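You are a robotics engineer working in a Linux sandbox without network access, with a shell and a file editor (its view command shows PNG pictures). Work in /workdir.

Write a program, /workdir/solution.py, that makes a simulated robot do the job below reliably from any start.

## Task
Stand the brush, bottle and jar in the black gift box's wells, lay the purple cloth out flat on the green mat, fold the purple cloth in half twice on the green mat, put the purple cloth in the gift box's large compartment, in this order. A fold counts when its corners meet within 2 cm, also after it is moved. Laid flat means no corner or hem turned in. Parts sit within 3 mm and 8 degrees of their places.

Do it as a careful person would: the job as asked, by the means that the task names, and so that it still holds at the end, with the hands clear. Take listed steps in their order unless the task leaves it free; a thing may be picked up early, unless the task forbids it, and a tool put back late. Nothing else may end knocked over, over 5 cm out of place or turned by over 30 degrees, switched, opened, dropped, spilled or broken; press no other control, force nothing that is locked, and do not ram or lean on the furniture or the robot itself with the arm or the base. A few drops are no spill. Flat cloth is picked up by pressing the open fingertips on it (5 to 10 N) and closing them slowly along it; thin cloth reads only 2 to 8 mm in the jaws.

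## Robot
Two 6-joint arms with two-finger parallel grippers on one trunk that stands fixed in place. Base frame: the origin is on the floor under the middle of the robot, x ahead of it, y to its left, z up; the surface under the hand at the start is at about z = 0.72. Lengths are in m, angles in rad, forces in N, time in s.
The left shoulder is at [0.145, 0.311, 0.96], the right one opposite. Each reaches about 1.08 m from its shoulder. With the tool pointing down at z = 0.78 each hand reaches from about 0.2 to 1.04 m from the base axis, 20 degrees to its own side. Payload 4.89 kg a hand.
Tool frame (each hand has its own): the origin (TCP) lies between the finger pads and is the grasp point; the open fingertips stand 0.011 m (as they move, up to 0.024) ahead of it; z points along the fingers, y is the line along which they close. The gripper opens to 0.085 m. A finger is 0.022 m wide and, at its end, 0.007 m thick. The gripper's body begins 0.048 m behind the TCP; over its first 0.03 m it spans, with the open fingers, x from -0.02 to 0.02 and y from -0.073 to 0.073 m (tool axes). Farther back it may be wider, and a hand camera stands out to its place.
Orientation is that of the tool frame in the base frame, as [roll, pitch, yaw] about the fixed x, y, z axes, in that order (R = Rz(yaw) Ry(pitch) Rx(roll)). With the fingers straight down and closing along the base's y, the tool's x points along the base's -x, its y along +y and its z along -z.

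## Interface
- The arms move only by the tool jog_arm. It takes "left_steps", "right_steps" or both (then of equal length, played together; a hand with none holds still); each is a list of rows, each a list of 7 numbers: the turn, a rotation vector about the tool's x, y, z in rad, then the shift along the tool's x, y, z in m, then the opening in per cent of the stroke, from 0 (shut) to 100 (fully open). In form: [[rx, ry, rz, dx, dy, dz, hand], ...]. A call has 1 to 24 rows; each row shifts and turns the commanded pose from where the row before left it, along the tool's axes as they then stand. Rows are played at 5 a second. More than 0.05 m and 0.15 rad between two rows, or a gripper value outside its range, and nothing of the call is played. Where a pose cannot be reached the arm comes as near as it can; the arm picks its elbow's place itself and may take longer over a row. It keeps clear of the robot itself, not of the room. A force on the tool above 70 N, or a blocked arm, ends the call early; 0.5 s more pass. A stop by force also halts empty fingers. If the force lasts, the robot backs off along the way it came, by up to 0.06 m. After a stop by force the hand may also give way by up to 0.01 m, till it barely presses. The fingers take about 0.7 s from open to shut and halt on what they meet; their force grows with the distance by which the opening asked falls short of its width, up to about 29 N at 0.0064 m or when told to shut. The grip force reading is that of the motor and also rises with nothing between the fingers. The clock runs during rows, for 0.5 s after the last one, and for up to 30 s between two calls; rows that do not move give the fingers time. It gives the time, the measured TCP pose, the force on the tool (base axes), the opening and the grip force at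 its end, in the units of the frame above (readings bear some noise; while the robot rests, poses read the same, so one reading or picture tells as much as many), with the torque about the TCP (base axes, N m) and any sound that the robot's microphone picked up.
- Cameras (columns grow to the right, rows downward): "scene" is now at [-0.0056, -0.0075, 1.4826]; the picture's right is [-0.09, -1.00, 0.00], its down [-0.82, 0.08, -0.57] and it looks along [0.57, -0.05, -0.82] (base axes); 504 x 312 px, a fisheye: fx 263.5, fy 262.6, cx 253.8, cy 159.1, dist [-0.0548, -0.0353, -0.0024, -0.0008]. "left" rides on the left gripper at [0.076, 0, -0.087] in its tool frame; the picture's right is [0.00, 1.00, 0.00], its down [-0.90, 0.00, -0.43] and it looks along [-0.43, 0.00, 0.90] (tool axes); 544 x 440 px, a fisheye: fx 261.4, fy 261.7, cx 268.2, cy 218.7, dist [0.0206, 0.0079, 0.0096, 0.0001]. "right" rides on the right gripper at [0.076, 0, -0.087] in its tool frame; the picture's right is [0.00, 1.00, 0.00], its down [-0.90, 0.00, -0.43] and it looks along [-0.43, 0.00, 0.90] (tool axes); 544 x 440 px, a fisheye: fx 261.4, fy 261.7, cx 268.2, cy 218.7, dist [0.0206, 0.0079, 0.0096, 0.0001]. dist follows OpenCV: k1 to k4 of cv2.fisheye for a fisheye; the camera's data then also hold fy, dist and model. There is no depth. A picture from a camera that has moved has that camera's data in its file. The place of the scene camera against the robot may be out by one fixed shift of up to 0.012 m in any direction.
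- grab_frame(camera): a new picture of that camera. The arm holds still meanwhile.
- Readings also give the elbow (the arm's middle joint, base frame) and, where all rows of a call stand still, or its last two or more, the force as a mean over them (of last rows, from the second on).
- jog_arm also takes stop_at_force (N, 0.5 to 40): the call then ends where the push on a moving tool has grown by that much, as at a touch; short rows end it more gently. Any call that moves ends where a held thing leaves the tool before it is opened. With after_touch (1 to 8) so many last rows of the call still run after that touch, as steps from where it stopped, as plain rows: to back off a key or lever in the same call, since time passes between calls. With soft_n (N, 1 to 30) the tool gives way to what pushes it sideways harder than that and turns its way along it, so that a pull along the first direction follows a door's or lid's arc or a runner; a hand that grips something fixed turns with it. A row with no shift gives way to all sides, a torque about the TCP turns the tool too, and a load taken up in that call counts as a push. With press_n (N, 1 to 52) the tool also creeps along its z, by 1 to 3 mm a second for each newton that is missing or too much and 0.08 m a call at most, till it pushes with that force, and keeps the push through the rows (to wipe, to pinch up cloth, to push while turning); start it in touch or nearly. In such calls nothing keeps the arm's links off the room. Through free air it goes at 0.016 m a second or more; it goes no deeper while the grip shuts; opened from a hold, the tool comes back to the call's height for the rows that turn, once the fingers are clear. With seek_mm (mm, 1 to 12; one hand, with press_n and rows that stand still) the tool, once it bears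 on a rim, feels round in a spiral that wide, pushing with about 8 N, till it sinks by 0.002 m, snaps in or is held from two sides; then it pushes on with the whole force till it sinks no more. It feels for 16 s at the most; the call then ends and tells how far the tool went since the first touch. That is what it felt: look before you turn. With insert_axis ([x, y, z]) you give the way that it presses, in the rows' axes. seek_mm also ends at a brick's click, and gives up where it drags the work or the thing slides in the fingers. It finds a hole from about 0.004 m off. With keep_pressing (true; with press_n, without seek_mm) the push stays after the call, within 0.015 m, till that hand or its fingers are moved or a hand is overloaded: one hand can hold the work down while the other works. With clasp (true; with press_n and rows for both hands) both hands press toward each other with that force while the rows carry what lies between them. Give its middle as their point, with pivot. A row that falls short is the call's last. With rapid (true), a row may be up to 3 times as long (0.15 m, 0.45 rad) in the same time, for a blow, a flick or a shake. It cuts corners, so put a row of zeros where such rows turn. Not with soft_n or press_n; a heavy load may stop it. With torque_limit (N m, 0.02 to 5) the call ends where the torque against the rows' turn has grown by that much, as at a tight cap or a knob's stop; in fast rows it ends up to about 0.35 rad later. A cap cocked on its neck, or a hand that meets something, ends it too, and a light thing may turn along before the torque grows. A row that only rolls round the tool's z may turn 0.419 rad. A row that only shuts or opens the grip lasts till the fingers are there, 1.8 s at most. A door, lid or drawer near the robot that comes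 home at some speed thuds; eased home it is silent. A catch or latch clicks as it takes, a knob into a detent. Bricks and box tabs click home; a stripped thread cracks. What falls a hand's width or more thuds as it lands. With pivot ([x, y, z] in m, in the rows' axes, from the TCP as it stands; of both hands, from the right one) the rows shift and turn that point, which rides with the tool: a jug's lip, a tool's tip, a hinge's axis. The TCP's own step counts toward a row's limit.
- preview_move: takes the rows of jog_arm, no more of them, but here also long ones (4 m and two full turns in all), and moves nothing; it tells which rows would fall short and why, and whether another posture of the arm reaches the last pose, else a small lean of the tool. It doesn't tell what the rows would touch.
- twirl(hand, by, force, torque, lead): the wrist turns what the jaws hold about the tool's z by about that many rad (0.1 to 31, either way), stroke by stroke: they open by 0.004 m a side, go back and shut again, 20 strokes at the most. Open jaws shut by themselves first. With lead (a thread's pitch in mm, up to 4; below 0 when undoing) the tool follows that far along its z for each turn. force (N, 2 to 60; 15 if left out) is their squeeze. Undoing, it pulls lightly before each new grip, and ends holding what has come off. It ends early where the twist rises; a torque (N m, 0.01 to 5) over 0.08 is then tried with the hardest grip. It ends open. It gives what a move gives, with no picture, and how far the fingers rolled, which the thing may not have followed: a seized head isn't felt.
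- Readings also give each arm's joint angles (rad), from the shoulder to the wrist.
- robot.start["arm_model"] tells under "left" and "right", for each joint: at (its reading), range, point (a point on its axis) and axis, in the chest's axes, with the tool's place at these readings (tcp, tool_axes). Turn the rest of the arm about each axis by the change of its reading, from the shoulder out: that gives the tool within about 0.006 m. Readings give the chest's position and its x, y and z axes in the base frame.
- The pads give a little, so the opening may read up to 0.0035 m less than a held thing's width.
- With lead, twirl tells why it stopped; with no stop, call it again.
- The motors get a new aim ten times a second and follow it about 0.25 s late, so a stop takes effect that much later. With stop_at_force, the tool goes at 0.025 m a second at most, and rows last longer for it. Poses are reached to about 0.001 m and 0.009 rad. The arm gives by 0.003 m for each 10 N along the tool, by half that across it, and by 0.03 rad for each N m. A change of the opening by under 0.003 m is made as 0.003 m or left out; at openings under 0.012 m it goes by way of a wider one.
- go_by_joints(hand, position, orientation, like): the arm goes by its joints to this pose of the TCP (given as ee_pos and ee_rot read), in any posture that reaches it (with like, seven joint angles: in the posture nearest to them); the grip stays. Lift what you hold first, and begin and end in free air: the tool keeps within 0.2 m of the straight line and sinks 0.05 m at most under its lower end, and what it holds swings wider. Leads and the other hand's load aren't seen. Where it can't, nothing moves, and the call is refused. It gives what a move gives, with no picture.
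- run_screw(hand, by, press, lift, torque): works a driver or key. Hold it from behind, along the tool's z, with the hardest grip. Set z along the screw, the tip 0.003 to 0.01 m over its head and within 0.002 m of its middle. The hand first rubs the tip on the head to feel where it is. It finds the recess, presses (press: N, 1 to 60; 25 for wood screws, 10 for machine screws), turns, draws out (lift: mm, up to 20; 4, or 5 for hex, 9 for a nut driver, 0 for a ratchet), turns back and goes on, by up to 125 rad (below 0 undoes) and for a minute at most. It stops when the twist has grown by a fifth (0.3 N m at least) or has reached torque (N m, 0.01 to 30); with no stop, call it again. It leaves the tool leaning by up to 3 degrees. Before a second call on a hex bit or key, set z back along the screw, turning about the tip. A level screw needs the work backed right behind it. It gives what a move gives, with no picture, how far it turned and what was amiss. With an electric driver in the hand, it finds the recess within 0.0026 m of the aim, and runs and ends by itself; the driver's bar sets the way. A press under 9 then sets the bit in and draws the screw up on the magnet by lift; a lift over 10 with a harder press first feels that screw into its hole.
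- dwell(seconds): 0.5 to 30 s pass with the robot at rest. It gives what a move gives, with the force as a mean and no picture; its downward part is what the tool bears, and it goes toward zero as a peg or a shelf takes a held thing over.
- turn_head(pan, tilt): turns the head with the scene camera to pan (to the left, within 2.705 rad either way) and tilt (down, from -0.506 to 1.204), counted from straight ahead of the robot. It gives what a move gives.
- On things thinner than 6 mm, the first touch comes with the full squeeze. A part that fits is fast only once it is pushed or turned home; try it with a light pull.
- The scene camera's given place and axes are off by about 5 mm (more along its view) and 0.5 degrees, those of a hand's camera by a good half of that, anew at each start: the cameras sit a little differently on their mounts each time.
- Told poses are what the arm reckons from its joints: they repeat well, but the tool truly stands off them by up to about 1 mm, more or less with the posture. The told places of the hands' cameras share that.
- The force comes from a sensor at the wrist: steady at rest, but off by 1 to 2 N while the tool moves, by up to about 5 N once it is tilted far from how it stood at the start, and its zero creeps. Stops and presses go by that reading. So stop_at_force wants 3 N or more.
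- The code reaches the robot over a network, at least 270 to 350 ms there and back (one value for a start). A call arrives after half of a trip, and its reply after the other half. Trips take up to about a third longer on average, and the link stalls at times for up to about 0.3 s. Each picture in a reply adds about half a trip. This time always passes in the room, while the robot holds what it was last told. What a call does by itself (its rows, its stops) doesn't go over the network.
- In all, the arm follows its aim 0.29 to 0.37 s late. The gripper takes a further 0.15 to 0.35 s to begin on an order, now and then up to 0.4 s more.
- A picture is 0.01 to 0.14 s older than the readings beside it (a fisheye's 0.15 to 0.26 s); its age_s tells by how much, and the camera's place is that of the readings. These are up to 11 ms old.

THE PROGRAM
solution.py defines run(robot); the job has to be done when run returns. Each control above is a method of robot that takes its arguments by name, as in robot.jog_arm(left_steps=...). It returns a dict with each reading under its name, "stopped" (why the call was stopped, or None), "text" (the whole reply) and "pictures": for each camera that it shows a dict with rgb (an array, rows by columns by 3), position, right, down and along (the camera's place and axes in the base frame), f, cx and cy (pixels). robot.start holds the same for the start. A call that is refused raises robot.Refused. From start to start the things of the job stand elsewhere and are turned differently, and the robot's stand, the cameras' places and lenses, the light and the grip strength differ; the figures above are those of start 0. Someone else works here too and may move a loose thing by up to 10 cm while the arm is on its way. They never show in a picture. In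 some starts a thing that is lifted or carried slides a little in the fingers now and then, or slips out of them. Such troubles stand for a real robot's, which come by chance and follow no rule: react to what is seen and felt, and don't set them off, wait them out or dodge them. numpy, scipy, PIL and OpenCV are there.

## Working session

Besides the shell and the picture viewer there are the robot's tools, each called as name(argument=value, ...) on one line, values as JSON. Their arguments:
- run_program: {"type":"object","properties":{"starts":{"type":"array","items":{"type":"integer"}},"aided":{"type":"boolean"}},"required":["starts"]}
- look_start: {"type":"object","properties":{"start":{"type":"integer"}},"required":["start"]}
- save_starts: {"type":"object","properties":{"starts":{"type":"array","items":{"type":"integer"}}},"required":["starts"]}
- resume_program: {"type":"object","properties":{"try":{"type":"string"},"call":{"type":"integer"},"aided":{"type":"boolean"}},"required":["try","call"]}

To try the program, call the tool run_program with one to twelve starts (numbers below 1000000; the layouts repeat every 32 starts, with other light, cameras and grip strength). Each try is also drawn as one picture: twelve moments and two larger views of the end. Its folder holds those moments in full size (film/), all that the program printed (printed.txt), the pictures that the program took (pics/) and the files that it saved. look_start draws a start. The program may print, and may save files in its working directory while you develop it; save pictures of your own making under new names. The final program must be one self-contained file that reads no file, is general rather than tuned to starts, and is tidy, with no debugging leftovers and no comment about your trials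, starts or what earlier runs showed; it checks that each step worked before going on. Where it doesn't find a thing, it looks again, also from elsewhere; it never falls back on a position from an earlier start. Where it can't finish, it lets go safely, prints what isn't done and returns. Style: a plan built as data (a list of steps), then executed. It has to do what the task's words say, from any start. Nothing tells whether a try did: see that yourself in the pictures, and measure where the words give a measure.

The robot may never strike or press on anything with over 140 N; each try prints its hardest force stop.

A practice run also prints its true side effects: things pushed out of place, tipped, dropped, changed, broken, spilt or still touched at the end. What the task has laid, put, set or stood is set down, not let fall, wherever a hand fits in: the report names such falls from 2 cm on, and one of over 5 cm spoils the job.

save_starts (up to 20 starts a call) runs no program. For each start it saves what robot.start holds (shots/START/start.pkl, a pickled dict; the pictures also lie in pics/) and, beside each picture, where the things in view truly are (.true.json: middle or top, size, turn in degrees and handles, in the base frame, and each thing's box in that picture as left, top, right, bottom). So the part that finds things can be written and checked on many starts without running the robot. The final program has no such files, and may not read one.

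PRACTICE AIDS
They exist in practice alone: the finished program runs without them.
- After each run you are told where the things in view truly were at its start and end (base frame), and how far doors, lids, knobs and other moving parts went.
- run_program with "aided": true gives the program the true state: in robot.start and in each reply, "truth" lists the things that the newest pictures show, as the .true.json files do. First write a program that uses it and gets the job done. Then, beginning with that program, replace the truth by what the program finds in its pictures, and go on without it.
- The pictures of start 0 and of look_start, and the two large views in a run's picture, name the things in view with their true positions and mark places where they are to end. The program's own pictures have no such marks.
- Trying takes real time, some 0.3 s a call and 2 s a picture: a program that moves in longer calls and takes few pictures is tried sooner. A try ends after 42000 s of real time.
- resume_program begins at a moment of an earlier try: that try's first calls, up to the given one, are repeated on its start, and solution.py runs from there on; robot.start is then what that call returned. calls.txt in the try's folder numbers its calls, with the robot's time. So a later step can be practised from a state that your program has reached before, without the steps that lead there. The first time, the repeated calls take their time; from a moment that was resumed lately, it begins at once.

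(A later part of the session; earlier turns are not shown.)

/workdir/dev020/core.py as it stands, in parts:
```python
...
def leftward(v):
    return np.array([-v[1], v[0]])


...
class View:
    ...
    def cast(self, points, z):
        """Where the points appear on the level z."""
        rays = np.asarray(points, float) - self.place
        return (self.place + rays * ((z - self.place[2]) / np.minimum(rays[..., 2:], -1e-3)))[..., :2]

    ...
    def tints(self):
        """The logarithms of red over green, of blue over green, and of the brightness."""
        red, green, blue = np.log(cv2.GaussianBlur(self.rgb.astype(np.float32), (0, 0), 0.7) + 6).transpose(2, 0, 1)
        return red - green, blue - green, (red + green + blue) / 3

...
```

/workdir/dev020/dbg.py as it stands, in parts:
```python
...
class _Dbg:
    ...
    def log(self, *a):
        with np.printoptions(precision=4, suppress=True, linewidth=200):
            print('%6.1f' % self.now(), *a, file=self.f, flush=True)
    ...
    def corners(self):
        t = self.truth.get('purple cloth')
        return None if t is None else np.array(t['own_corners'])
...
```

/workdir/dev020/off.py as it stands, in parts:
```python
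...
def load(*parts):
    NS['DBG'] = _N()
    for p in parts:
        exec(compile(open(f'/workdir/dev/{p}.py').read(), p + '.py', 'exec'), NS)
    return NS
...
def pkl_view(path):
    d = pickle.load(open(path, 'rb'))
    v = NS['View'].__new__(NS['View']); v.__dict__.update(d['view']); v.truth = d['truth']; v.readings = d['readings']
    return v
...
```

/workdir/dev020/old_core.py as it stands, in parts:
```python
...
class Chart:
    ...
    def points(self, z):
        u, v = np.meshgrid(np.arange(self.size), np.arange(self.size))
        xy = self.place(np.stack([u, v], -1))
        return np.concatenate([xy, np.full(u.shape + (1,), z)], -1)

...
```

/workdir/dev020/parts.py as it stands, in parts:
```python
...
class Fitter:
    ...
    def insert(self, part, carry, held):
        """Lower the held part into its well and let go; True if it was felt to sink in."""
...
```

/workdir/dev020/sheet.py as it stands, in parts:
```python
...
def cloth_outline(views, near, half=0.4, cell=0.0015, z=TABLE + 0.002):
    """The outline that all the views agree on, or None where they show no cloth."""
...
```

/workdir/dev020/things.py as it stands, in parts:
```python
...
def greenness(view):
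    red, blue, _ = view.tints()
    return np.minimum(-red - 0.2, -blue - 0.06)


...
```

```bash
cd /workdir; cat dev/sheet.py | head -50; cat > t/wb.py <<'E'
import sys; sys.path.insert(0,'/workdir/dev')
from off import *
N=load('core','things','sheet'); globals().update({k:N[k] for k in ('BOTTLE','BRUSH','JAR','Chart','TABLE','UP','Frame','greenness','purpleness')})
seen=set()
for run in sorted(glob.glob('/workdir/runs/020_*')+glob.glob('/workdir/runs/01[0-9]_*')):
    s=run.split('start')[1]
    if s in seen or not os.path.exists(run+'/d/v017.pkl'): continue
    seen.add(s); out=[]
    for ns in ((1,2,3),range(4,11),range(11,18)):
        px=[];tb=[]
        for n in ns:
            v=pkl_view(f'{run}/d/v{n:03d}.pkl')
            if not hasattr(v,'focal'): break
            r,b,l=v.tints(); g=greenness(v)>0; g=cv2.erode(g.astype(np.uint8),np.ones((5,5)))>0
            px.append(np.c_[r[g],b[g],l[g]]); m=(b>0.05)&(r<-0.05)&(l>3.8); tb.append(np.c_[r[m],b[m]])
        if px: out.append((v.cam,np.median(np.vstack(px),0).round(2).tolist(),np.median(np.vstack(tb),0).round(2).tolist()))
    print(os.path.basename(run),*out)
E
python t/wb.py
```

```text
# ---------------------------------------------------------------- seeing the cloth

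SIDE = 0.287                 # the cloth's edge

Tip = namedtuple("Tip", "place angle inward")


def purpleness(view):
    red, blue, _ = view.tints()
    return np.minimum(red + blue - 0.36, 2 * np.minimum(red + 0.03, blue - 0.15))


class Outline:
    """The cloth's outline from above, anticlockwise in even steps."""

    STEP = 0.002

    def __init__(self, points, cut_off):
        closed = np.vstack([points, points[:1]])
        run = np.append(0, np.cumsum(np.linalg.norm(np.diff(closed, axis=0), axis=1)))
        self.points = np.stack([np.interp(np.arange(0, run[-1], self.STEP), run, column) for column in closed.T], 1)
        shape = (self.points * 1000).astype(np.float32)
        if cv2.contourArea(shape, oriented=True) < 0:
            self.points = self.points[::-1]
        moments = cv2.moments(shape)
        self.share = moments["m00"] * 1e-6 / SIDE ** 2
        self.centre = np.array([moments["m10"], moments["m01"]]) / moments["m00"] / 1000
        self.cut_off = cut_off
        self.corners = self._fitted_corners()
        self.sides = np.linalg.norm(np.roll(self.corners, -1, 0) - self.corners, axis=1)
        self.middle = self.corners.mean(0)
        self.outward = np.array([unit(corner - self.middle) for corner in self.corners])
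        self.points_out = self.points[(self.points @ self.outward.T).argmax(0)]
        self.gaps = ((self.corners - self.points_out) * self.outward).sum(1)

    def _fitted_corners(self):
        """Where straight lines through the middle parts of the four sides meet."""
        rough, lines = rectangle_round(self.points), []
        for start, end in zip(rough, np.roll(rough, -1, 0)):
            way, span = unit(end - start), length(end - start)
            along, inward = (self.points - start) @ way, (self.points - start) @ leftward(way)
            on_side = (np.abs(along / span - 0.5) < 0.36) & (inward < 0.03)
            if on_side.sum() < 12:
                return rough
            slope, offset = np.polyfit(along[on_side], inward[on_side], 1)
            normal = leftward(way) - np.clip(slope, -0.3, 0.3) * way
            lines.append((normal, normal @ start + offset))
        return np.array([np.linalg.solve([a[0], b[0]], [a[1], b[1]]) for a, b in zip(lines[-1:] + lines, lines)])

010_start10 ('scene', [-0.6700000166893005, -0.27000001072883606, 4.230000019073486], [-0.18000000715255737, 0.17000000178813934]) ('left', [-0.5699999928474426, -0.27000001072883606, 4.460000038146973], [-0.15000000596046448, 0.15000000596046448]) ('right', [-0.5699999928474426, -0.25999999046325684, 4.46999979019165], [-0.15000000596046448, 0.15000000596046448])
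010_start11 ('scene', [-0.6600000262260437, -0.2800000011920929, 4.400000095367432], [-0.17000000178813934, 0.1599999964237213]) ('left', [-0.6100000143051147, -0.2800000011920929, 4.440000057220459], [-0.17000000178813934, 0.14000000059604645]) ('right', [-0.6200000047683716, -0.25, 4.559999942779541], [-0.1899999976158142, 0.1599999964237213])
010_start16 ('scene', [-0.7400000095367432, -0.25, 4.090000152587891], [-0.20999999344348907, 0.1899999976158142]) ('left', [-0.6800000071525574, -0.2199999988079071, 4.429999828338623], [-0.20999999344348907, 0.17000000178813934]) ('right', [-0.6299999952316284, -0.23999999463558197, 4.460000038146973], [-0.18000000715255737, 0.1599999964237213])
010_start18 ('scene', [-0.6399999856948853, -0.3100000023841858, 4.079999923706055], [-0.20000000298023224, 0.10999999940395355]) ('left', [-0.5899999737739563, -0.3199999928474426, 4.53000020980835], [-0.1599999964237213, 0.09000000357627869]) ('right', [-0.5600000023841858, -0.33000001311302185, 4.46999979019165], [-0.12999999523162842, 0.07999999821186066])
010_start19 ('scene', [-0.6000000238418579, -0.2800000011920929, 4.199999809265137], [-0.1599999964237213, 0.14000000059604645]) ('left', [-0.5799999833106995, -0.20000000298023224, 4.599999904632568], [-0.1599999964237213, 0.17000000178813934]) ('right', [-0.5600000023841858, -0.20999999344348907, 4.590000152587891], [-0.1599999964237213, 0.18000000715255737])
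010_start22 ('scene', [-0.6700000166893005, -0.3100000023841858, 4.369999885559082], [-0.17000000178813934, 0.12999999523162842]) ('left', [-0.550000011920929, -0.3199999928474426, 4.659999847412109], [-0.12999999523162842, 0.10000000149011612]) ('right', [-0.5600000023841858, -0.28999999165534973, 4.630000114440918], [-0.15000000596046448, 0.10999999940395355])
010_start24 ('scene', [-0.6499999761581421, -0.3100000023841858, 4.28000020980835], [-0.15000000596046448, 0.14000000059604645]) ('left', [-0.6200000047683716, -0.25999999046325684, 4.510000228881836], [-0.17000000178813934, 0.15000000596046448]) ('right', [-0.6000000238418579, -0.25999999046325684, 4.519999980926514], [-0.1599999964237213, 0.15000000596046448])
010_start25 ('scene', [-0.5400000214576721, -0.23999999463558197, 4.420000076293945], [-0.1599999964237213, 0.1599999964237213]) ('left', [-0.550000011920929, -0.2199999988079071, 4.670000076293945], [-0.12999999523162842, 0.15000000596046448]) ('right', [-0.5799999833106995, -0.2199999988079071, 4.610000133514404], [-0.1599999964237213, 0.1599999964237213])
010_start28 ('scene', [-0.6399999856948853, -0.27000001072883606, 4.260000228881836], [-0.17000000178813934, 0.1599999964237213]) ('left', [-0.5299999713897705, -0.2800000011920929, 4.480000019073486], [-0.10999999940395355, 0.11999999731779099]) ('right', [-0.5299999713897705, -0.2800000011920929, 4.460000038146973], [-0.10999999940395355, 0.11999999731779099])
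010_start3 ('scene', [-0.7300000190734863, -0.23000000417232513, 4.389999866485596], [-0.23000000417232513, 0.1899999976158142]) ('left', [-0.6299999952316284, -0.25, 4.5], [-0.18000000715255737, 0.1599999964237213]) ('right', [-0.5600000023841858, -0.27000001072883606, 4.679999828338623], [-0.12999999523162842, 0.12999999523162842])
010_start31 ('scene', [-0.47999998927116394, -0.30000001192092896, 4.360000133514404], [-0.12999999523162842, 0.10000000149011612]) ('left', [-0.5899999737739563, -0.28999999165534973, 4.519999980926514], [-0.15000000596046448, 0.11999999731779099]) ('right', [-0.6000000238418579, -0.28999999165534973, 4.679999828338623], [-0.1599999964237213, 0.11999999731779099])
010_start9 ('scene', [-0.6100000143051147, -0.27000001072883606, 4.210000038146973], [-0.1899999976158142, 0.14000000059604645]) ('left', [-0.6200000047683716, -0.25, 4.519999980926514], [-0.18000000715255737, 0.15000000596046448]) ('right', [-0.6499999761581421, -0.23999999463558197, 4.46999979019165], [-0.20000000298023224, 0.1599999964237213])
011_start23 ('scene', [-0.7200000286102295, -0.23999999463558197, 4.300000190734863], [-0.20999999344348907, 0.20000000298023224]) ('left', [-0.6700000166893005, -0.2199999988079071, 4.420000076293945], [-0.20000000298023224, 0.18000000715255737]) ('right', [-0.6299999952316284, -0.23000000417232513, 4.429999828338623], [-0.1899999976158142, 0.1899999976158142])
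012_start13 ('scene', [-0.5699999928474426, -0.2800000011920929, 4.369999885559082], [-0.12999999523162842, 0.14000000059604645]) ('left', [-0.5799999833106995, -0.28999999165534973, 4.46999979019165], [-0.14000000059604645, 0.10999999940395355]) ('right', [-0.5699999928474426, -0.2800000011920929, 4.559999942779541], [-0.14000000059604645, 0.11999999731779099])
012_start20 ('scene', [-0.6299999952316284, -0.30000001192092896, 4.179999828338623], [-0.12999999523162842, 0.15000000596046448]) ('left', [-0.6200000047683716, -0.28999999165534973, 4.599999904632568], [-0.1899999976158142, 0.12999999523162842]) ('right', [-0.5899999737739563, -0.28999999165534973, 4.510000228881836], [-0.14000000059604645, 0.11999999731779099])
012_start21 ('scene', [-0.6200000047683716, -0.25, 4.25], [-0.18000000715255737, 0.17000000178813934]) ('left', [-0.5899999737739563, -0.25999999046325684, 4.599999904632568], [-0.15000000596046448, 0.14000000059604645]) ('right', [-0.6000000238418579, -0.25, 4.630000114440918], [-0.17000000178813934, 0.15000000596046448])
012_start27 ('scene', [-0.6800000071525574, -0.27000001072883606, 4.449999809265137], [-0.1899999976158142, 0.17000000178813934]) ('left', [-0.699999988079071, -0.2199999988079071, 4.510000228881836], [-0.25, 0.1899999976158142]) ('right', [-0.5699999928474426, -0.25999999046325684, 4.619999885559082], [-0.15000000596046448, 0.15000000596046448])
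012_start4 ('scene', [-0.6899999976158142, -0.23000000417232513, 4.340000152587891], [-0.23999999463558197, 0.18000000715255737]) ('left', [-0.6200000047683716, -0.25999999046325684, 4.71999979019165], [-0.18000000715255737, 0.12999999523162842]) ('right', [-0.6100000143051147, -0.28999999165534973, 4.659999847412109], [-0.17000000178813934, 0.10999999940395355])
012_start8 ('scene', [-0.6399999856948853, -0.28999999165534973, 4.409999847412109], [-0.1599999964237213, 0.14000000059604645]) ('left', [-0.6399999856948853, -0.2199999988079071, 4.760000228881836], [-0.20000000298023224, 0.1599999964237213]) ('right', [-0.6000000238418579, -0.23000000417232513, 4.670000076293945], [-0.17000000178813934, 0.1599999964237213])
016_start0 ('scene', [-0.6399999856948853, -0.3100000023841858, 4.340000152587891], [-0.1599999964237213, 0.11999999731779099]) ('left', [-0.49000000953674316, -0.3400000035762787, 4.449999809265137], [-0.07000000029802322, 0.07999999821186066]) ('right', [-0.550000011920929, -0.30000001192092896, 4.46999979019165], [-0.12999999523162842, 0.10000000149011612])
016_start6 ('scene', [-0.6299999952316284, -0.23999999463558197, 4.570000171661377], [-0.20999999344348907, 0.17000000178813934]) ('left', [-0.6100000143051147, -0.23000000417232513, 4.769999980926514], [-0.17000000178813934, 0.15000000596046448]) ('right', [-0.6100000143051147, -0.23999999463558197, 4.610000133514404], [-0.1599999964237213, 0.15000000596046448])
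020_start33 ('scene', [-0.6200000047683716, -0.33000001311302185, 4.340000152587891], [-0.12999999523162842, 0.11999999731779099]) ('left', [-0.550000011920929, -0.3199999928474426, 4.53000020980835], [-0.10999999940395355, 0.11999999731779099]) ('right', [-0.5, -0.36000001430511475, 4.579999923706055], [-0.07000000029802322, 0.07000000029802322])
020_start34 ('scene', [-0.6299999952316284, -0.30000001192092896, 4.269999980926514], [-0.15000000596046448, 0.15000000596046448]) ('left', [-0.550000011920929, -0.28999999165534973, 4.460000038146973], [-0.11999999731779099, 0.12999999523162842]) ('right', [-0.5600000023841858, -0.28999999165534973, 4.53000020980835], [-0.12999999523162842, 0.12999999523162842])
020_start35 ('scene', [-0.6899999976158142, -0.23999999463558197, 4.480000019073486], [-0.20000000298023224, 0.18000000715255737]) ('left', [-0.6399999856948853, -0.20999999344348907, 4.679999828338623], [-0.18000000715255737, 0.17000000178813934]) ('right', [-0.6299999952316284, -0.2199999988079071, 4.730000019073486], [-0.18000000715255737, 0.15000000596046448])
020_start36 ('scene', [-0.6000000238418579, -0.28999999165534973, 4.079999923706055], [-0.1599999964237213, 0.12999999523162842]) ('left', [-0.5600000023841858, -0.28999999165534973, 4.380000114440918], [-0.11999999731779099, 0.11999999731779099]) ('right', [-0.5600000023841858, -0.2800000011920929, 4.420000076293945], [-0.12999999523162842, 0.12999999523162842])
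020_start39 ('scene', [-0.5899999737739563, -0.28999999165534973, 4.28000020980835], [-0.17000000178813934, 0.11999999731779099]) ('left', [-0.6200000047683716, -0.27000001072883606, 4.409999847412109], [-0.20000000298023224, 0.12999999523162842]) ('right', [-0.5899999737739563, -0.30000001192092896, 4.409999847412109], [-0.1599999964237213, 0.10000000149011612])
020_start42 ('scene', [-0.6899999976158142, -0.25, 4.349999904632568], [-0.20000000298023224, 0.18000000715255737]) ('left', [-0.5400000214576721, -0.2800000011920929, 4.429999828338623], [-0.11999999731779099, 0.14000000059604645]) ('right', [-0.5600000023841858, -0.27000001072883606, 4.46999979019165], [-0.14000000059604645, 0.15000000596046448])
020_start45 ('scene', [-0.6800000071525574, -0.20999999344348907, 4.159999847412109], [-0.23000000417232513, 0.20000000298023224]) ('left', [-0.6499999761581421, -0.20000000298023224, 4.389999866485596], [-0.20000000298023224, 0.1899999976158142]) ('right', [-0.6399999856948853, -0.20000000298023224, 4.420000076293945], [-0.1899999976158142, 0.18000000715255737])
020_start48 ('scene', [-0.7099999785423279, -0.25999999046325684, 4.25], [-0.20999999344348907, 0.18000000715255737]) ('left', [-0.6499999761581421, -0.2199999988079071, 4.46999979019165], [-0.20000000298023224, 0.1899999976158142]) ('right', [-0.6299999952316284, -0.25, 4.349999904632568], [-0.1899999976158142, 0.17000000178813934])
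020_start50 ('scene', [-0.6600000262260437, -0.2199999988079071, 4.300000190734863], [-0.2199999988079071, 0.1899999976158142]) ('left', [-0.6399999856948853, -0.23999999463558197, 4.519999980926514], [-0.1899999976158142, 0.1599999964237213]) ('right', [-0.6200000047683716, -0.25, 4.440000057220459], [-0.18000000715255737, 0.1599999964237213])
020_start51 ('scene', [-0.6800000071525574, -0.25, 4.28000020980835], [-0.20000000298023224, 0.1899999976158142]) ('left', [-0.6399999856948853, -0.23000000417232513, 4.460000038146973], [-0.1899999976158142, 0.17000000178813934]) ('right', [-0.7099999785423279, -0.20000000298023224, 4.420000076293945], [-0.25, 0.20000000298023224])
020_start57 ('scene', [-0.5600000023841858, -0.27000001072883606, 4.5], [-0.18000000715255737, 0.14000000059604645]) ('left', [-0.5799999833106995, -0.27000001072883606, 4.75], [-0.1599999964237213, 0.11999999731779099]) ('right', [-0.6000000238418579, -0.27000001072883606, 4.760000228881836], [-0.1599999964237213, 0.12999999523162842])
020_start63 ('scene', [-0.5, -0.2199999988079071, 4.449999809265137], [-0.14000000059604645, 0.17000000178813934]) ('left', [-0.6499999761581421, -0.2199999988079071, 4.670000076293945], [-0.1899999976158142, 0.17000000178813934]) ('right', [-0.6399999856948853, -0.20999999344348907, 4.670000076293945], [-0.1899999976158142, 0.17000000178813934])
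```

```bash
cd /workdir; sed -n 50,123p dev/sheet.py; for s in 33 35 36 39 42 45 50 57 63; do echo "== $s"; grep -A1 "rough v\|flat v" runs/020_start$s/log.txt | grep -v "^--" | paste - - | sed 's/  */ /g' | cut -c1-220; done; FLOW=1 python dev/grid.py 020 400 'flat|rough' 35,57,50
```

```text
    def halving(self, way):
        """The middles of the two sides that `way` crosses, the second further that way."""
        middles = (self.corners + np.roll(self.corners, 1, 0)) / 2
        index = np.argmax([unit(each - self.middle) @ way for each in middles])
        return middles[index - 2], middles[index]

    def flaw(self):
        """By how much the outline falls short of the open cloth's: at a corner, along a hem or by being askew."""
        hems = np.linalg.norm(self.points_out - np.roll(self.points_out, 1, 0), axis=1)
        diagonals = np.linalg.norm(self.corners[:2] - self.corners[2:], axis=1)
        return max(self.gaps.max(), SIDE - 0.003 - hems.min(), np.ptp(diagonals) / 2 - 0.005)

    def beside(self, tip, toward, distance):
        """The edge so far from a tip toward another place, and the way along it."""
        index = np.linalg.norm(self.points - tip, axis=1).argmin()
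        steps = np.array([distance - 0.02, distance, distance + 0.02]) / self.STEP
        before, edge, after = min((self.points[(index + (side * steps).astype(int)) % len(self.points)] for side in (1, -1)),
                                  key=lambda points: length(points[2] - toward))
        return edge, unit(after - before)

    def depth(self, points):
        """How far inside the outline each point lies."""
        shape = (self.points * 1000).astype(np.float32)
        return np.array([cv2.pointPolygonTest(shape, tuple(point * 1000), True) for point in points]) / 1000

    def bends(self):
        """Every point of the outline, with the angle that it makes there."""
        ahead, behind = (np.arctan2(*(np.roll(self.points, shift, 0) - self.points).T[::-1]) for shift in (-12, 12))
        angles = (behind - ahead) % (2 * np.pi)
        return list(map(Tip, self.points, angles, heading(ahead + angles / 2).T))

    def tips(self, bluntest=2.4):
        """The places where the outline comes to a point."""
        bends = self.bends()
        angles = np.array([bend.angle for bend in bends])
        sharpest = ndimage.minimum_filter1d(angles, 18, mode="wrap")
        return [bends[i] for i in np.flatnonzero((angles == sharpest) & (angles < max(bluntest, angles.min() + 0.01)))]

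    def shoulders(self, grip):
        """Where cloth that trails from `grip` stands out most to either side of its tail, the wider side first."""
        rays = self.points - grip
        reach = np.linalg.norm(rays, axis=1)
        spread = (reach > 0.65 * reach.max()) * np.arctan2(rays @ leftward(rays[reach.argmax()]), rays @ rays[reach.argmax()])
        return [self.bends()[i] for i in sorted((spread.argmax(), spread.argmin()), key=lambda i: -abs(spread[i]))]

    def hems(self):
        """Pairs of tips that may be the two ends of one hem, each with how much speaks against that."""
        found = []
        for first, second in itertools.permutations(self.tips(2.5), 2):
            way, span = unit(second.place - first.place), length(second.place - first.place)
            if not 0.72 * SIDE < span < 1.08 * SIDE or leftward(way) @ (self.centre - first.place) < 0:
                continue
            bulge = np.abs(self.depth(np.linspace(first.place, second.place, 12))).max()
            inward = [unit(leftward(way) + way), unit(leftward(way) - way)]
            skew = sum(abs(wrap(bearing(tip.inward) - bearing(ideal))) + 0.5 * abs(tip.angle - 1.65)
                       for tip, ideal in zip((first, second), inward))
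            ends = [Tip(tip.place, tip.angle, unit(tip.inward + ideal)) for tip, ideal in zip((first, second), inward)]
            found.append((skew + 25 * bulge + 30 * max(0.0, 0.96 * SIDE - span), ends))
        return found


def cloth_outline(views, near, half=0.4, cell=0.0015, z=TABLE + 0.002):
    """The outline that all the views agree on, or None where they show no cloth."""
    chart = Chart(near, half, cell, z)
    score = np.min([np.where(view.shows(chart.points), view.sample(purpleness(view), chart.points), np.inf) for view in views], 0)
    unseen = np.isinf(score)
    mask = ndimage.binary_opening(ndimage.binary_closing((score > 0) & ~unseen, iterations=2))
    for points, area in chart.patches(mask)[:1]:
        if area > 0.003:
            columns, rows = chart.cells(points).round().astype(int).T
            cut_off = ndimage.binary_dilation(unseen, iterations=3, border_value=1)[rows, columns].any()
            return Outline(ndimage.gaussian_filter1d(points, 1.0, axis=0, mode="wrap"), bool(cut_off))
    return None
== 33
 761.0 rough v 71 open 0.95 top 18 sides [273 276 285 276] dg [396 389] [[96, -120, 8], [93, 153, 3], [-183, 161, 4], [-180, -124, 2]]	 761.0 seen 0.99 [285 283 289 295] gaps [10 13 12 10] flaw 18.3
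 785.5 rough v 72 open 1.0 top 10 sides [290 291 285 290] dg [411 407] [[120, -122, 4], [124, 168, 10], [-167, 172, 4], [-170, -113, 3]]	 785.5 seen 1.02 [288 295 291 293] gaps [11 4 3 5] flaw 10.9
 814.2 rough v 73 open 0.99 top 10 sides [286 291 292 290] dg [412 408] [[96, -110, 4], [103, 176, 9], [-187, 189, 3], [-194, -103, 3]]	 814.2 seen 1.02 [285 291 291 294] gaps [6 4 2 5] flaw 5.7
 816.9 flat v 74 open 0.99 top 10 sides [286 291 292 290] dg [412 408] [[96, -110, 4], [103, 176, 9], [-187, 189, 3], [-194, -103, 3]]	 816.9 seen 1.02 [285 291 291 294] gaps [6 4 3 4] flaw 6.4
== 35
 698.8 rough v 79 open 0.97 top 19 sides [288 274 277 278] dg [417 371] [[123, -131, 3], [103, 156, 1], [-171, 165, 1], [-154, -111, 1]]	 698.8 seen 0.99 [288 287 289 287] gaps [ 5 12 1 17] flaw 17.4
 723.8 rough v 80 open 0.99 top 9 sides [293 289 274 281] dg [418 385] [[142, -135, 3], [136, 158, 3], [-153, 161, 1], [-138, -113, 1]]	 723.8 seen 1.01 [284 290 295 287] gaps [ 2 13 1 7] flaw 12.5
 751.2 rough v 81 open 1.0 top 7 sides [291 295 283 281] dg [420 392] [[121, -135, 3], [115, 156, 5], [-180, 158, 1], [-160, -124, 1]]	 751.2 seen 1.03 [291 290 292 290] gaps [ 3 10 0 5] flaw 10.2
 777.6 rough v 82 open 0.99 top 8 sides [291 292 281 280] dg [415 393] [[92, -144, 3], [87, 147, 4], [-205, 146, 1], [-188, -134, 1]]	 777.6 seen 1.02 [292 290 290 287] gaps [ 4 10 0 5] flaw 10.1
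 800.7 rough v 85 open 1.0 top 7 sides [291 293 278 280] dg [415 392] [[122, -131, 3], [120, 160, 4], [-173, 161, 1], [-158, -117, 1]]	 800.7 seen 1.01 [290 289 291 287] gaps [3 8 0 5] flaw 8.5
 803.3 flat v 86 open 1.0 top 7 sides [291 293 278 280] dg [415 392] [[122, -131, 3], [120, 160, 4], [-173, 161, 1], [-158, -117, 1]]	 803.3 seen 1.01 [290 289 291 286] gaps [4 9 0 5] flaw 10.3
== 36
 516.4 rough v 62 open 0.95 top 13 sides [287 270 290 285] dg [404 397] [[191, -133, 1], [-93, -174, 1], [-145, 91, 1], [140, 147, 2]]	 516.4 seen 0.98 [286 289 280 286] gaps [8 6 5 5] flaw 17.5
 543.0 rough v 63 open 0.99 top 12 sides [293 294 295 285] dg [414 411] [[177, -138, 1], [-111, -192, 1], [-164, 97, 2], [127, 143, 2]]	 543.0 seen 1.02 [292 286 288 295] gaps [3 5 3 3] flaw 5.3
 545.4 flat v 64 open 0.99 top 12 sides [293 294 295 285] dg [414 411] [[177, -138, 1], [-111, -192, 1], [-164, 97, 2], [127, 143, 2]]	 545.4 seen 1.02 [292 287 288 295] gaps [2 6 3 3] flaw 5.5
== 39
 473.1 rough v 60 open 0.96 top 24 sides [290 283 271 294] dg [408 397] [[186, 129, 8], [-104, 138, 1], [-116, -145, 6], [155, -164, 4]]	 473.1 seen 0.98 [278 291 293 277] gaps [-2 11 4 4] flaw 15.1
 499.7 rough v 62 open 1.0 top 10 sides [294 297 289 291] dg [419 409] [[167, 143, 8], [-126, 156, 1], [-142, -140, 4], [147, -148, 4]]	 499.7 seen 1.01 [293 291 285 286] gaps [1 5 2 2] flaw 4.7
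 505.3 flat v 64 open 1.0 top 10 sides [294 297 289 291] dg [419 409] [[167, 143, 8], [-126, 156, 1], [-142, -140, 4], [147, -148, 4]]	 505.3 seen 1.01 [293 291 285 286] gaps [0 4 2 2] flaw 4.3
== 42
 604.4 rough v 68 open 0.96 top 12 sides [281 276 295 280] dg [411 389] [[-120, -147, 2], [-180, 127, 10], [-454, 92, 3], [-395, -197, 2]]	 604.4 seen 0.99 [294 283 286 286] gaps [7 4 4 8] flaw 10.4
 631.0 rough v 71 open 0.98 top 10 sides [279 283 290 295] dg [414 397] [[117, -118, 1], [107, 161, 10], [-176, 175, 3], [-178, -115, 2]]	 631.0 seen 1.01 [291 287 287 290] gaps [4 3 8 5] flaw 7.7
 654.3 rough v 72 open 0.98 top 10 sides [292 289 288 294] dg [417 405] [[135, -129, 1], [130, 163, 10], [-159, 167, 3], [-159, -121, 2]]	 654.3 seen 1.01 [290 293 287 286] gaps [2 2 3 5] flaw 5.1
 657.1 flat v 73 open 0.98 top 10 sides [292 289 288 294] dg [417 405] [[135, -129, 1], [130, 163, 10], [-159, 167, 3], [-159, -121, 2]]	 657.1 seen 1.01 [290 293 286 286] gaps [2 2 3 4] flaw 4.3
== 45
 509.1 rough v 64 open 0.94 top 15 sides [286 278 278 294] dg [405 399] [[-19, 64, 1], [266, 38, 1], [249, -239, 13], [-29, -230, 2]]	 509.1 seen 0.98 [294 290 286 272] gaps [ 4 5 12 -4] flaw 13.7
 531.2 rough v 67 open 0.97 top 14 sides [291 278 282 295] dg [409 402] [[-119, 134, 1], [172, 126, 1], [173, -152, 14], [-109, -161, 2]]	 531.2 seen 1.0 [286 285 285 296] gaps [6 8 1 5] flaw 12.5
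 552.2 rough v 68 open 1.0 top 12 sides [293 292 290 293] dg [415 412] [[-92, 118, 1], [201, 123, 2], [207, -169, 12], [-83, -175, 3]]	 552.2 seen 1.03 [288 293 292 291] gaps [ 5 4 -2 3] flaw 4.8
 572.3 rough v 71 open 0.99 top 12 sides [295 289 291 295] dg [415 412] [[-119, 138, 1], [176, 130, 3], [171, -159, 12], [-120, -157, 3]]	 572.3 seen 1.02 [294 290 290 289] gaps [ 2 5 3 -1] flaw 4.8
 574.7 flat v 72 open 0.99 top 12 sides [295 289 291 295] dg [415 412] [[-119, 138, 1], [176, 130, 3], [171, -159, 12], [-120, -157, 3]]	 574.7 seen 1.02 [294 288 290 290] gaps [ 4 4 3 -1] flaw 4.3
== 50
 555.8 rough v 62 open 0.95 top 15 sides [265 269 288 285] dg [401 381] [[-109, 135, 1], [-97, -130, 1], [171, -152, 14], [176, 136, 6]]	 555.8 seen 0.97 [283 282 288 286] gaps [17 12 3 4] flaw 25.2
 583.5 rough v 64 open 0.97 top 15 sides [291 286 290 291] dg [414 404] [[-122, 145, 1], [-129, -146, 2], [156, -162, 15], [168, 128, 6]]	 583.5 seen 1.01 [295 287 283 290] gaps [6 4 2 1] flaw 6.1
 586.5 flat v 65 open 0.97 top 15 sides [291 286 290 291] dg [414 404] [[-122, 145, 1], [-129, -146, 2], [156, -162, 15], [168, 128, 6]]	 586.5 seen 1.01 [294 287 284 291] gaps [6 4 3 0] flaw 6.0
== 57
 740.8 rough v 72 open 0.95 top 13 sides [288 291 288 272] dg [403 402] [[190, -314, 13], [140, -31, 4], [-145, -89, 1], [-76, -369, 9]]	 740.8 seen 0.98 [285 282 281 291] gaps [ 9 1 3 -3] flaw 12.4
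 764.1 rough v 75 open 0.94 top 13 sides [288 291 285 273] dg [403 401] [[160, -190, 13], [171, 97, 3], [-120, 99, 1], [-113, -186, 9]]	 764.1 seen 0.97 [290 281 282 278] gaps [-3 10 2 1] flaw 12.3
 791.7 rough v 76 open 0.96 top 13 sides [286 292 291 275] dg [405 404] [[143, -173, 13], [149, 113, 3], [-143, 114, 1], [-132, -177, 9]]	 791.7 seen 0.98 [284 279 281 292] gaps [ 7 1 2 -3] flaw 8.4
 820.1 rough v 77 open 0.96 top 14 sides [287 291 291 280] dg [406 407] [[127, -160, 14], [126, 127, 4], [-165, 121, 1], [-153, -170, 8]]	 820.1 seen 0.99 [285 279 286 295] gaps [ 7 1 2 -1] flaw 6.9
 822.7 flat v 78 open 0.96 top 14 sides [287 291 291 280] dg [406 407] [[127, -160, 14], [126, 127, 4], [-165, 121, 1], [-153, -170, 8]]	 822.7 seen 0.99 [285 279 286 295] gaps [ 7 0 2 -1] flaw 6.7
== 63
 524.1 rough v 62 open 0.98 top 11 sides [277 292 298 286] dg [409 406] [[-76, 75, 1], [-83, -202, 1], [209, -218, 1], [210, 80, 5]]	 524.1 seen 1.02 [289 288 293 295] gaps [ 6 13 4 3] flaw 13.1
 545.1 rough v 65 open 1.0 top 9 sides [283 294 296 289] dg [413 408] [[-118, 100, 1], [-118, -183, 1], [175, -191, 1], [171, 105, 5]]	 545.1 seen 1.02 [292 288 291 293] gaps [ 6 11 3 2] flaw 11.1
 567.0 rough v 66 open 0.98 top 9 sides [293 293 293 292] dg [417 412] [[-132, 107, 1], [-131, -186, 1], [163, -188, 1], [161, 105, 5]]	 567.0 seen 1.02 [294 290 288 291] gaps [3 7 3 2] flaw 6.7
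 588.7 rough v 67 open 1.0 top 9 sides [294 295 295 293] dg [421 411] [[-145, 110, 1], [-146, -185, 1], [148, -192, 1], [148, 103, 5]]	 588.7 seen 1.03 [294 291 290 291] gaps [3 4 4 2] flaw 4.1
 591.3 flat v 68 open 1.0 top 9 sides [294 295 295 293] dg [421 411] [[-145, 110, 1], [-146, -185, 1], [148, -192, 1], [148, 103, 5]]	 591.3 seen 1.03 [295 291 290 291] gaps [3 4 3 3] flaw 4.5
(2000, 1200)
```

View /workdir/v/a.png

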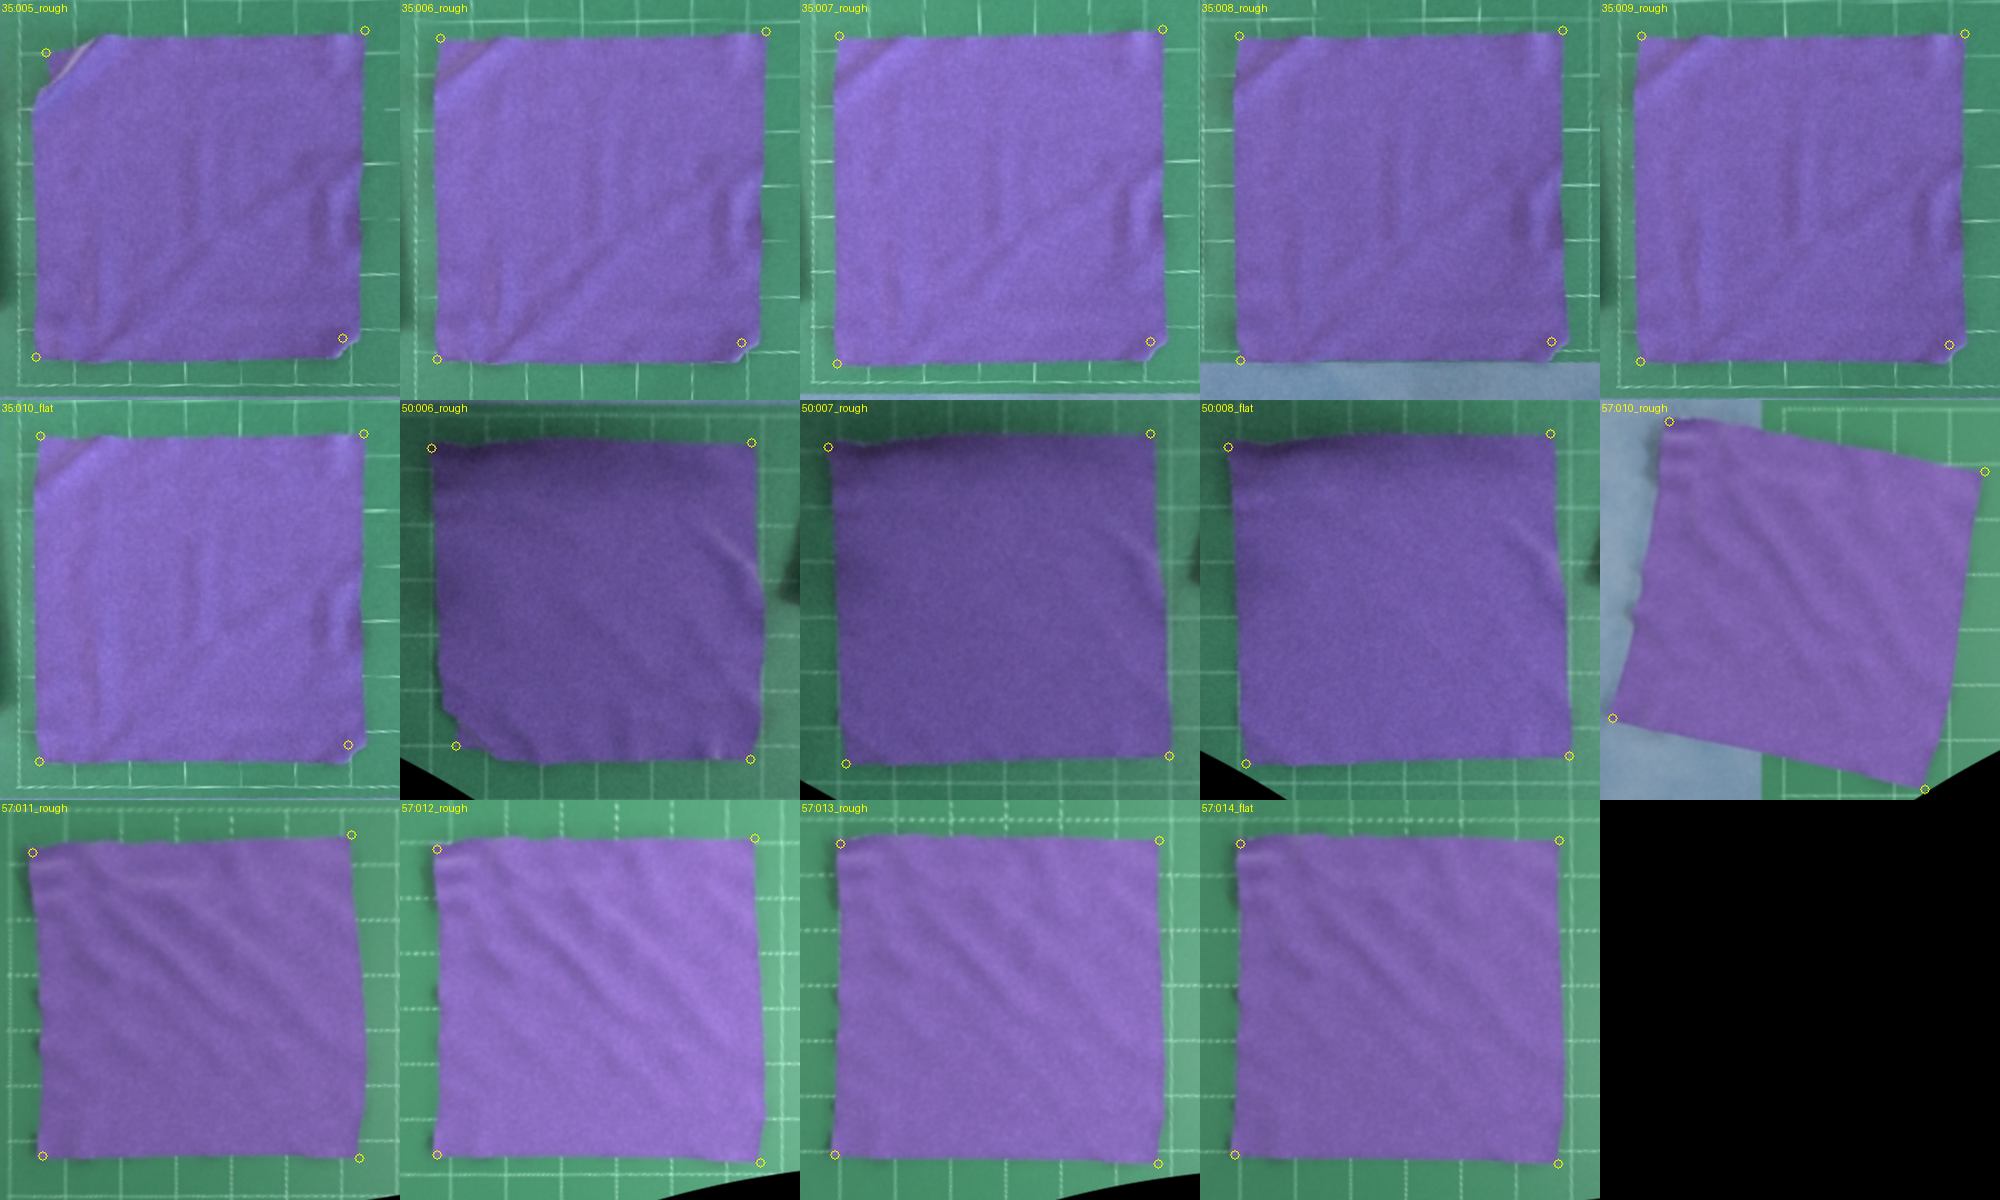

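```bash
cd /workdir; cat > t/blunt.py <<'E'
import sys,re; sys.path.insert(0,'/workdir/dev')
from off import *
N=load('core','things','sheet'); globals().update({k:N[k] for k in ('cloth_outline','leftward','length')})
rows=[]
for run in sorted(sum((glob.glob(f'/workdir/runs/{r}_*') for r in sys.argv[1:]),[])):
    for m in re.finditer(r'(?:rough|flat) v (\d+)',open(run+'/log.txt').read()):
        v=pkl_view(f'{run}/d/v{int(m[1]):03d}.pkl'); t=v.truth.get('purple cloth')
        if not t: continue
        c=np.array(t['own_corners']); o=cloth_outline([v],c.mean(0)[:2])
        if o is None: continue
        for i in range(4):
            k=np.linalg.norm(c[:,:2]-o.corners[i],axis=1).argmin(); d=(o.points-o.points_out[i])@o.outward[i]
            near=d>-0.003; width=np.ptp(o.points[near]@leftward(o.outward[i]))
            inside=(o.points_out[i]-v.cast(c[k],0.722))@o.outward[i]
            rows.append((round(inside*1000),round((c[k,2]-.72)*1000),round(o.gaps[i]*1000),round(width*1000),os.path.basename(run),m[1]))
R=np.array([r[:4] for r in rows])
for lo,hi in ((-99,-4),(-4,0),(0,3),(3,6),(6,10),(10,99)):
    s=R[(R[:,0]>=lo)&(R[:,0]<hi)]
    if len(s): print((lo,hi),len(s),'gap',np.percentile(s[:,2],[0,10,50,90,100]),'width',np.percentile(s[:,3],[0,10,50,90,100]))
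print([r for r in rows if r[0]>=4 and r[3]<24]); print([r for r in rows if r[0]<3 and r[3]>=18])
E
python t/blunt.py 018 019 020
```

```text
(-99, -4) 337 gap [-9.  -1.   3.   9.4 22. ] width [ 6.  7.  9. 11. 15.]
(-4, 0) 203 gap [-9.   0.   4.  10.8 36. ] width [ 6.   8.   9.  12.8 83. ]
(0, 3) 2 gap [ 2.  4. 12. 20. 22.] width [10.  11.1 15.5 19.9 21. ]
(6, 10) 9 gap [ 9.   9.  12.  17.8 21. ] width [25.  28.2 30.  31.2 32. ]
(10, 99) 5 gap [14.  15.6 20.  33.6 34. ] width [17.  17.8 25.  79.4 81. ]
[(26, 1, 20, 19, '018_start4', '62'), (12, 1, 14, 17, '018_start4', '63')]
[(-3, 13, 15, 21, '018_start10', '75'), (-3, 13, 6, 21, '018_start10', '76'), (1, 12, 22, 21, '018_start16', '73'), (-2, 1, 19, 21, '018_start6', '73'), (-1, 9, 36, 83, '018_start6', '73'), (-1, 1, 13, 22, '018_start9', '83'), (-2, 1, 7, 18, '019_start3', '32'), (-2, 1, 7, 19, '019_start3', '35'), (-2, 1, 7, 18, '019_start3', '38'), (-2, 10, 8, 23, '020_start42', '68'), (-2, 10, 8, 23, '020_start42', '71')]
```

```bash
cd /workdir; sed -n '/lay the purple/,$p' runs/020_start48/log.txt | grep -v "press\|nip\|unpinch\|seen\|taut" | cut -c1-170; FLOW=1 python dev/grid.py 020 250 'heap|kite|hem|rough' 48,57
```

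```text
 380.3 STEP lay the purple cloth out flat on the green mat 0 real 1193
 399.6      best hem 3.0 idle 0 None
 399.6 heap v 65 open 0.3 top 52 sides [107 158 211 153] dg [249  86] [[-167, -340, 2], [-274, -343, 1], [-390, -450, 1], [-298, -260, 1]]
 431.7 kite v 66 open 0.3 top 45 sides [122 173 110 180] dg [289  64] [[-174, -261, 13], [-142, -144, 5], [-163, 28, 4], [-159, -82, 9]]
 431.7      kite length 0.305
 453.6      span 0.242 0.29
 480.3      best hem 3.0 idle 0 None
 480.3 heap v 68 open 0.42 top 47 sides [106 192 220 215] dg [280 127] [[-6, -125, 15], [-67, -40, 1], [-50, 151, 1], [-192, -17, 4]]
 513.4 kite v 69 open 0.39 top 35 sides [180 146 158 134] dg [273 143] [[-196, 4, 6], [-107, -152, 1], [-194, -269, 13], [-246, -120, 3]]
 513.4      kite length 0.28
 526.4 SHORT {'left': (array([ 0.543, -0.456,  0.756, -0.318,  0.537, -0.245]), array([ 0.544, -0.456,  0.762, -0.322,  0.54 , -0.248]))} t: 526.4
left_ee_pos: [0.5429, -0.4559, 0.756]
left_ee_rot: [-3.068, 0.586, 2.846]
left_force: [1.1, 0.3, -1.7]
left_moment: [-0.13, 0.01, -0.09]
left_opening: 0.0032
left_grasp_force: 8.8
left_joint 
 535.3      span 0.218 0.291
 562.1      best hem 3.0 idle 0 None
 562.1 heap v 71 open 0.44 top 47 sides [249 194 197 229] dg [310  31] [[-31, 154, 9], [-181, -44, 26], [-22, -154, 39], [-169, -28, 2]]
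 594.3 kite v 72 open 0.41 top 34 sides [182  95 150 124] dg [263  60] [[-188, -269, 5], [-240, -95, 5], [-204, -7, 1], [-233, -154, 1]]
 594.3      kite length 0.273
 609.8 SHORT {'left': (array([ 0.588, -0.438,  0.754,  1.161, -0.243, -0.795]), array([ 0.586, -0.437,  0.761,  1.161, -0.242, -0.802]))} t: 609.8
left_ee_pos: [0.5876, -0.4382, 0.7542]
left_ee_rot: [-3.018, -0.824, -2.035]
left_force: [-2.5, -0.7, -1.7]
left_moment: [-0.17, -0.2, 0.16]
left_opening: 0.0023
left_grasp_force: 41.4
left_j
 617.7      span 0.225 0.28
 643.0      best hem 2.47 idle 0 (0.14, array([ 1., -0.]), np.float64(0.83))
 643.0 hem v 74 open 0.54 top 30 sides [224 120 265 173] dg [292 149] [[-64, -160, 19], [-119, 56, 2], [-29, 130, 30], [-207, -64, 1]]
 660.8 SHORT {'left': (array([ 0.733, -0.316,  0.756, -1.035,  0.223, -0.379]), array([ 0.735, -0.316,  0.761, -1.036,  0.23 , -0.381])), 'right': (array([ 0.706, -0.548,
left_ee_pos: [0.733, -0.3159, 0.7555]
left_ee_rot: [-3.14, 0.44, 2.107]
left_force: [-0.2, -0.2, -1.3]
left_moment: [-0.08, -0.06, -0.02]
left_opening: 0.0032
left_grasp_force: 41.6
left_join
 668.0      span 0.22 0.253
 691.0 heap v 76 open 0.53 top 34 sides [239 129 289 158] dg [347 160] [[31, -106, 29], [-41, 120, 3], [7, 240, 10], [-103, -27, 1]]
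 722.5 kite v 77 open 0.39 top 65 sides [203  89 102 197] dg [278  91] [[-224, -248, 65], [-161, -57, 39], [-184, 20, 1], [-243, -63, 1]]
 722.5      kite length 0.296
 741.8      span 0.236 0.279
 768.5      best hem 3.0 idle 0 None
 768.5 heap v 79 open 0.33 top 44 sides [113 240 181 146] dg [254  66] [[-79, -79, 33], [-168, -17, 1], [-10, 163, 1], [-148, 46, 2]]
 798.2 kite v 80 open 0.26 top 34 sides [ 60 219  35 215] dg [234 194] [[-215, -22, 1], [-157, -38, 5], [-191, -254, 15], [-168, -232, 1]]
 798.2      kite length 0.259
 811.9 SHORT {'left': (array([ 0.568, -0.45 ,  0.759, -1.833, -0.093, -0.626]), array([ 0.568, -0.451,  0.765, -1.835, -0.096, -0.634]))} t: 811.9
left_ee_pos: [0.5681, -0.4499, 0.7593]
left_ee_rot: [3.058, 0.628, 1.281]
left_force: [-1.7, -0.2, -1.1]
left_moment: [-0.15, -0.18, 0.08]
left_opening: 0.0043
left_grasp_force: 11.3
left_joi
 818.1      span 0.217 0.242
 846.3      best hem 2.91 idle 0 (0.02, array([ 1., -0.]), np.float64(1.48))
 846.3 hem v 82 open 0.35 top 33 sides [ 46 240 150 262] dg [273 250] [[-19, 142, 15], [8, 107, 1], [-16, -130, 33], [-156, -81, 8]]
 875.0      span 0.206 0.357
 902.2      best hem 1.7 idle 0 (0.84, array([-1.,  0.]), np.float64(0.98))
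 902.2 hem v 84 open 0.5 top 30 sides [267 262 223 259] dg [359  40] [[-25, 168, 9], [-210, -25, 16], [-7, -190, 1], [-175, -43, 9]]
 927.2      span 0.194 0.204
 947.9 END 
 947.9 real 6199.247769355774
(2000, 1000)
```

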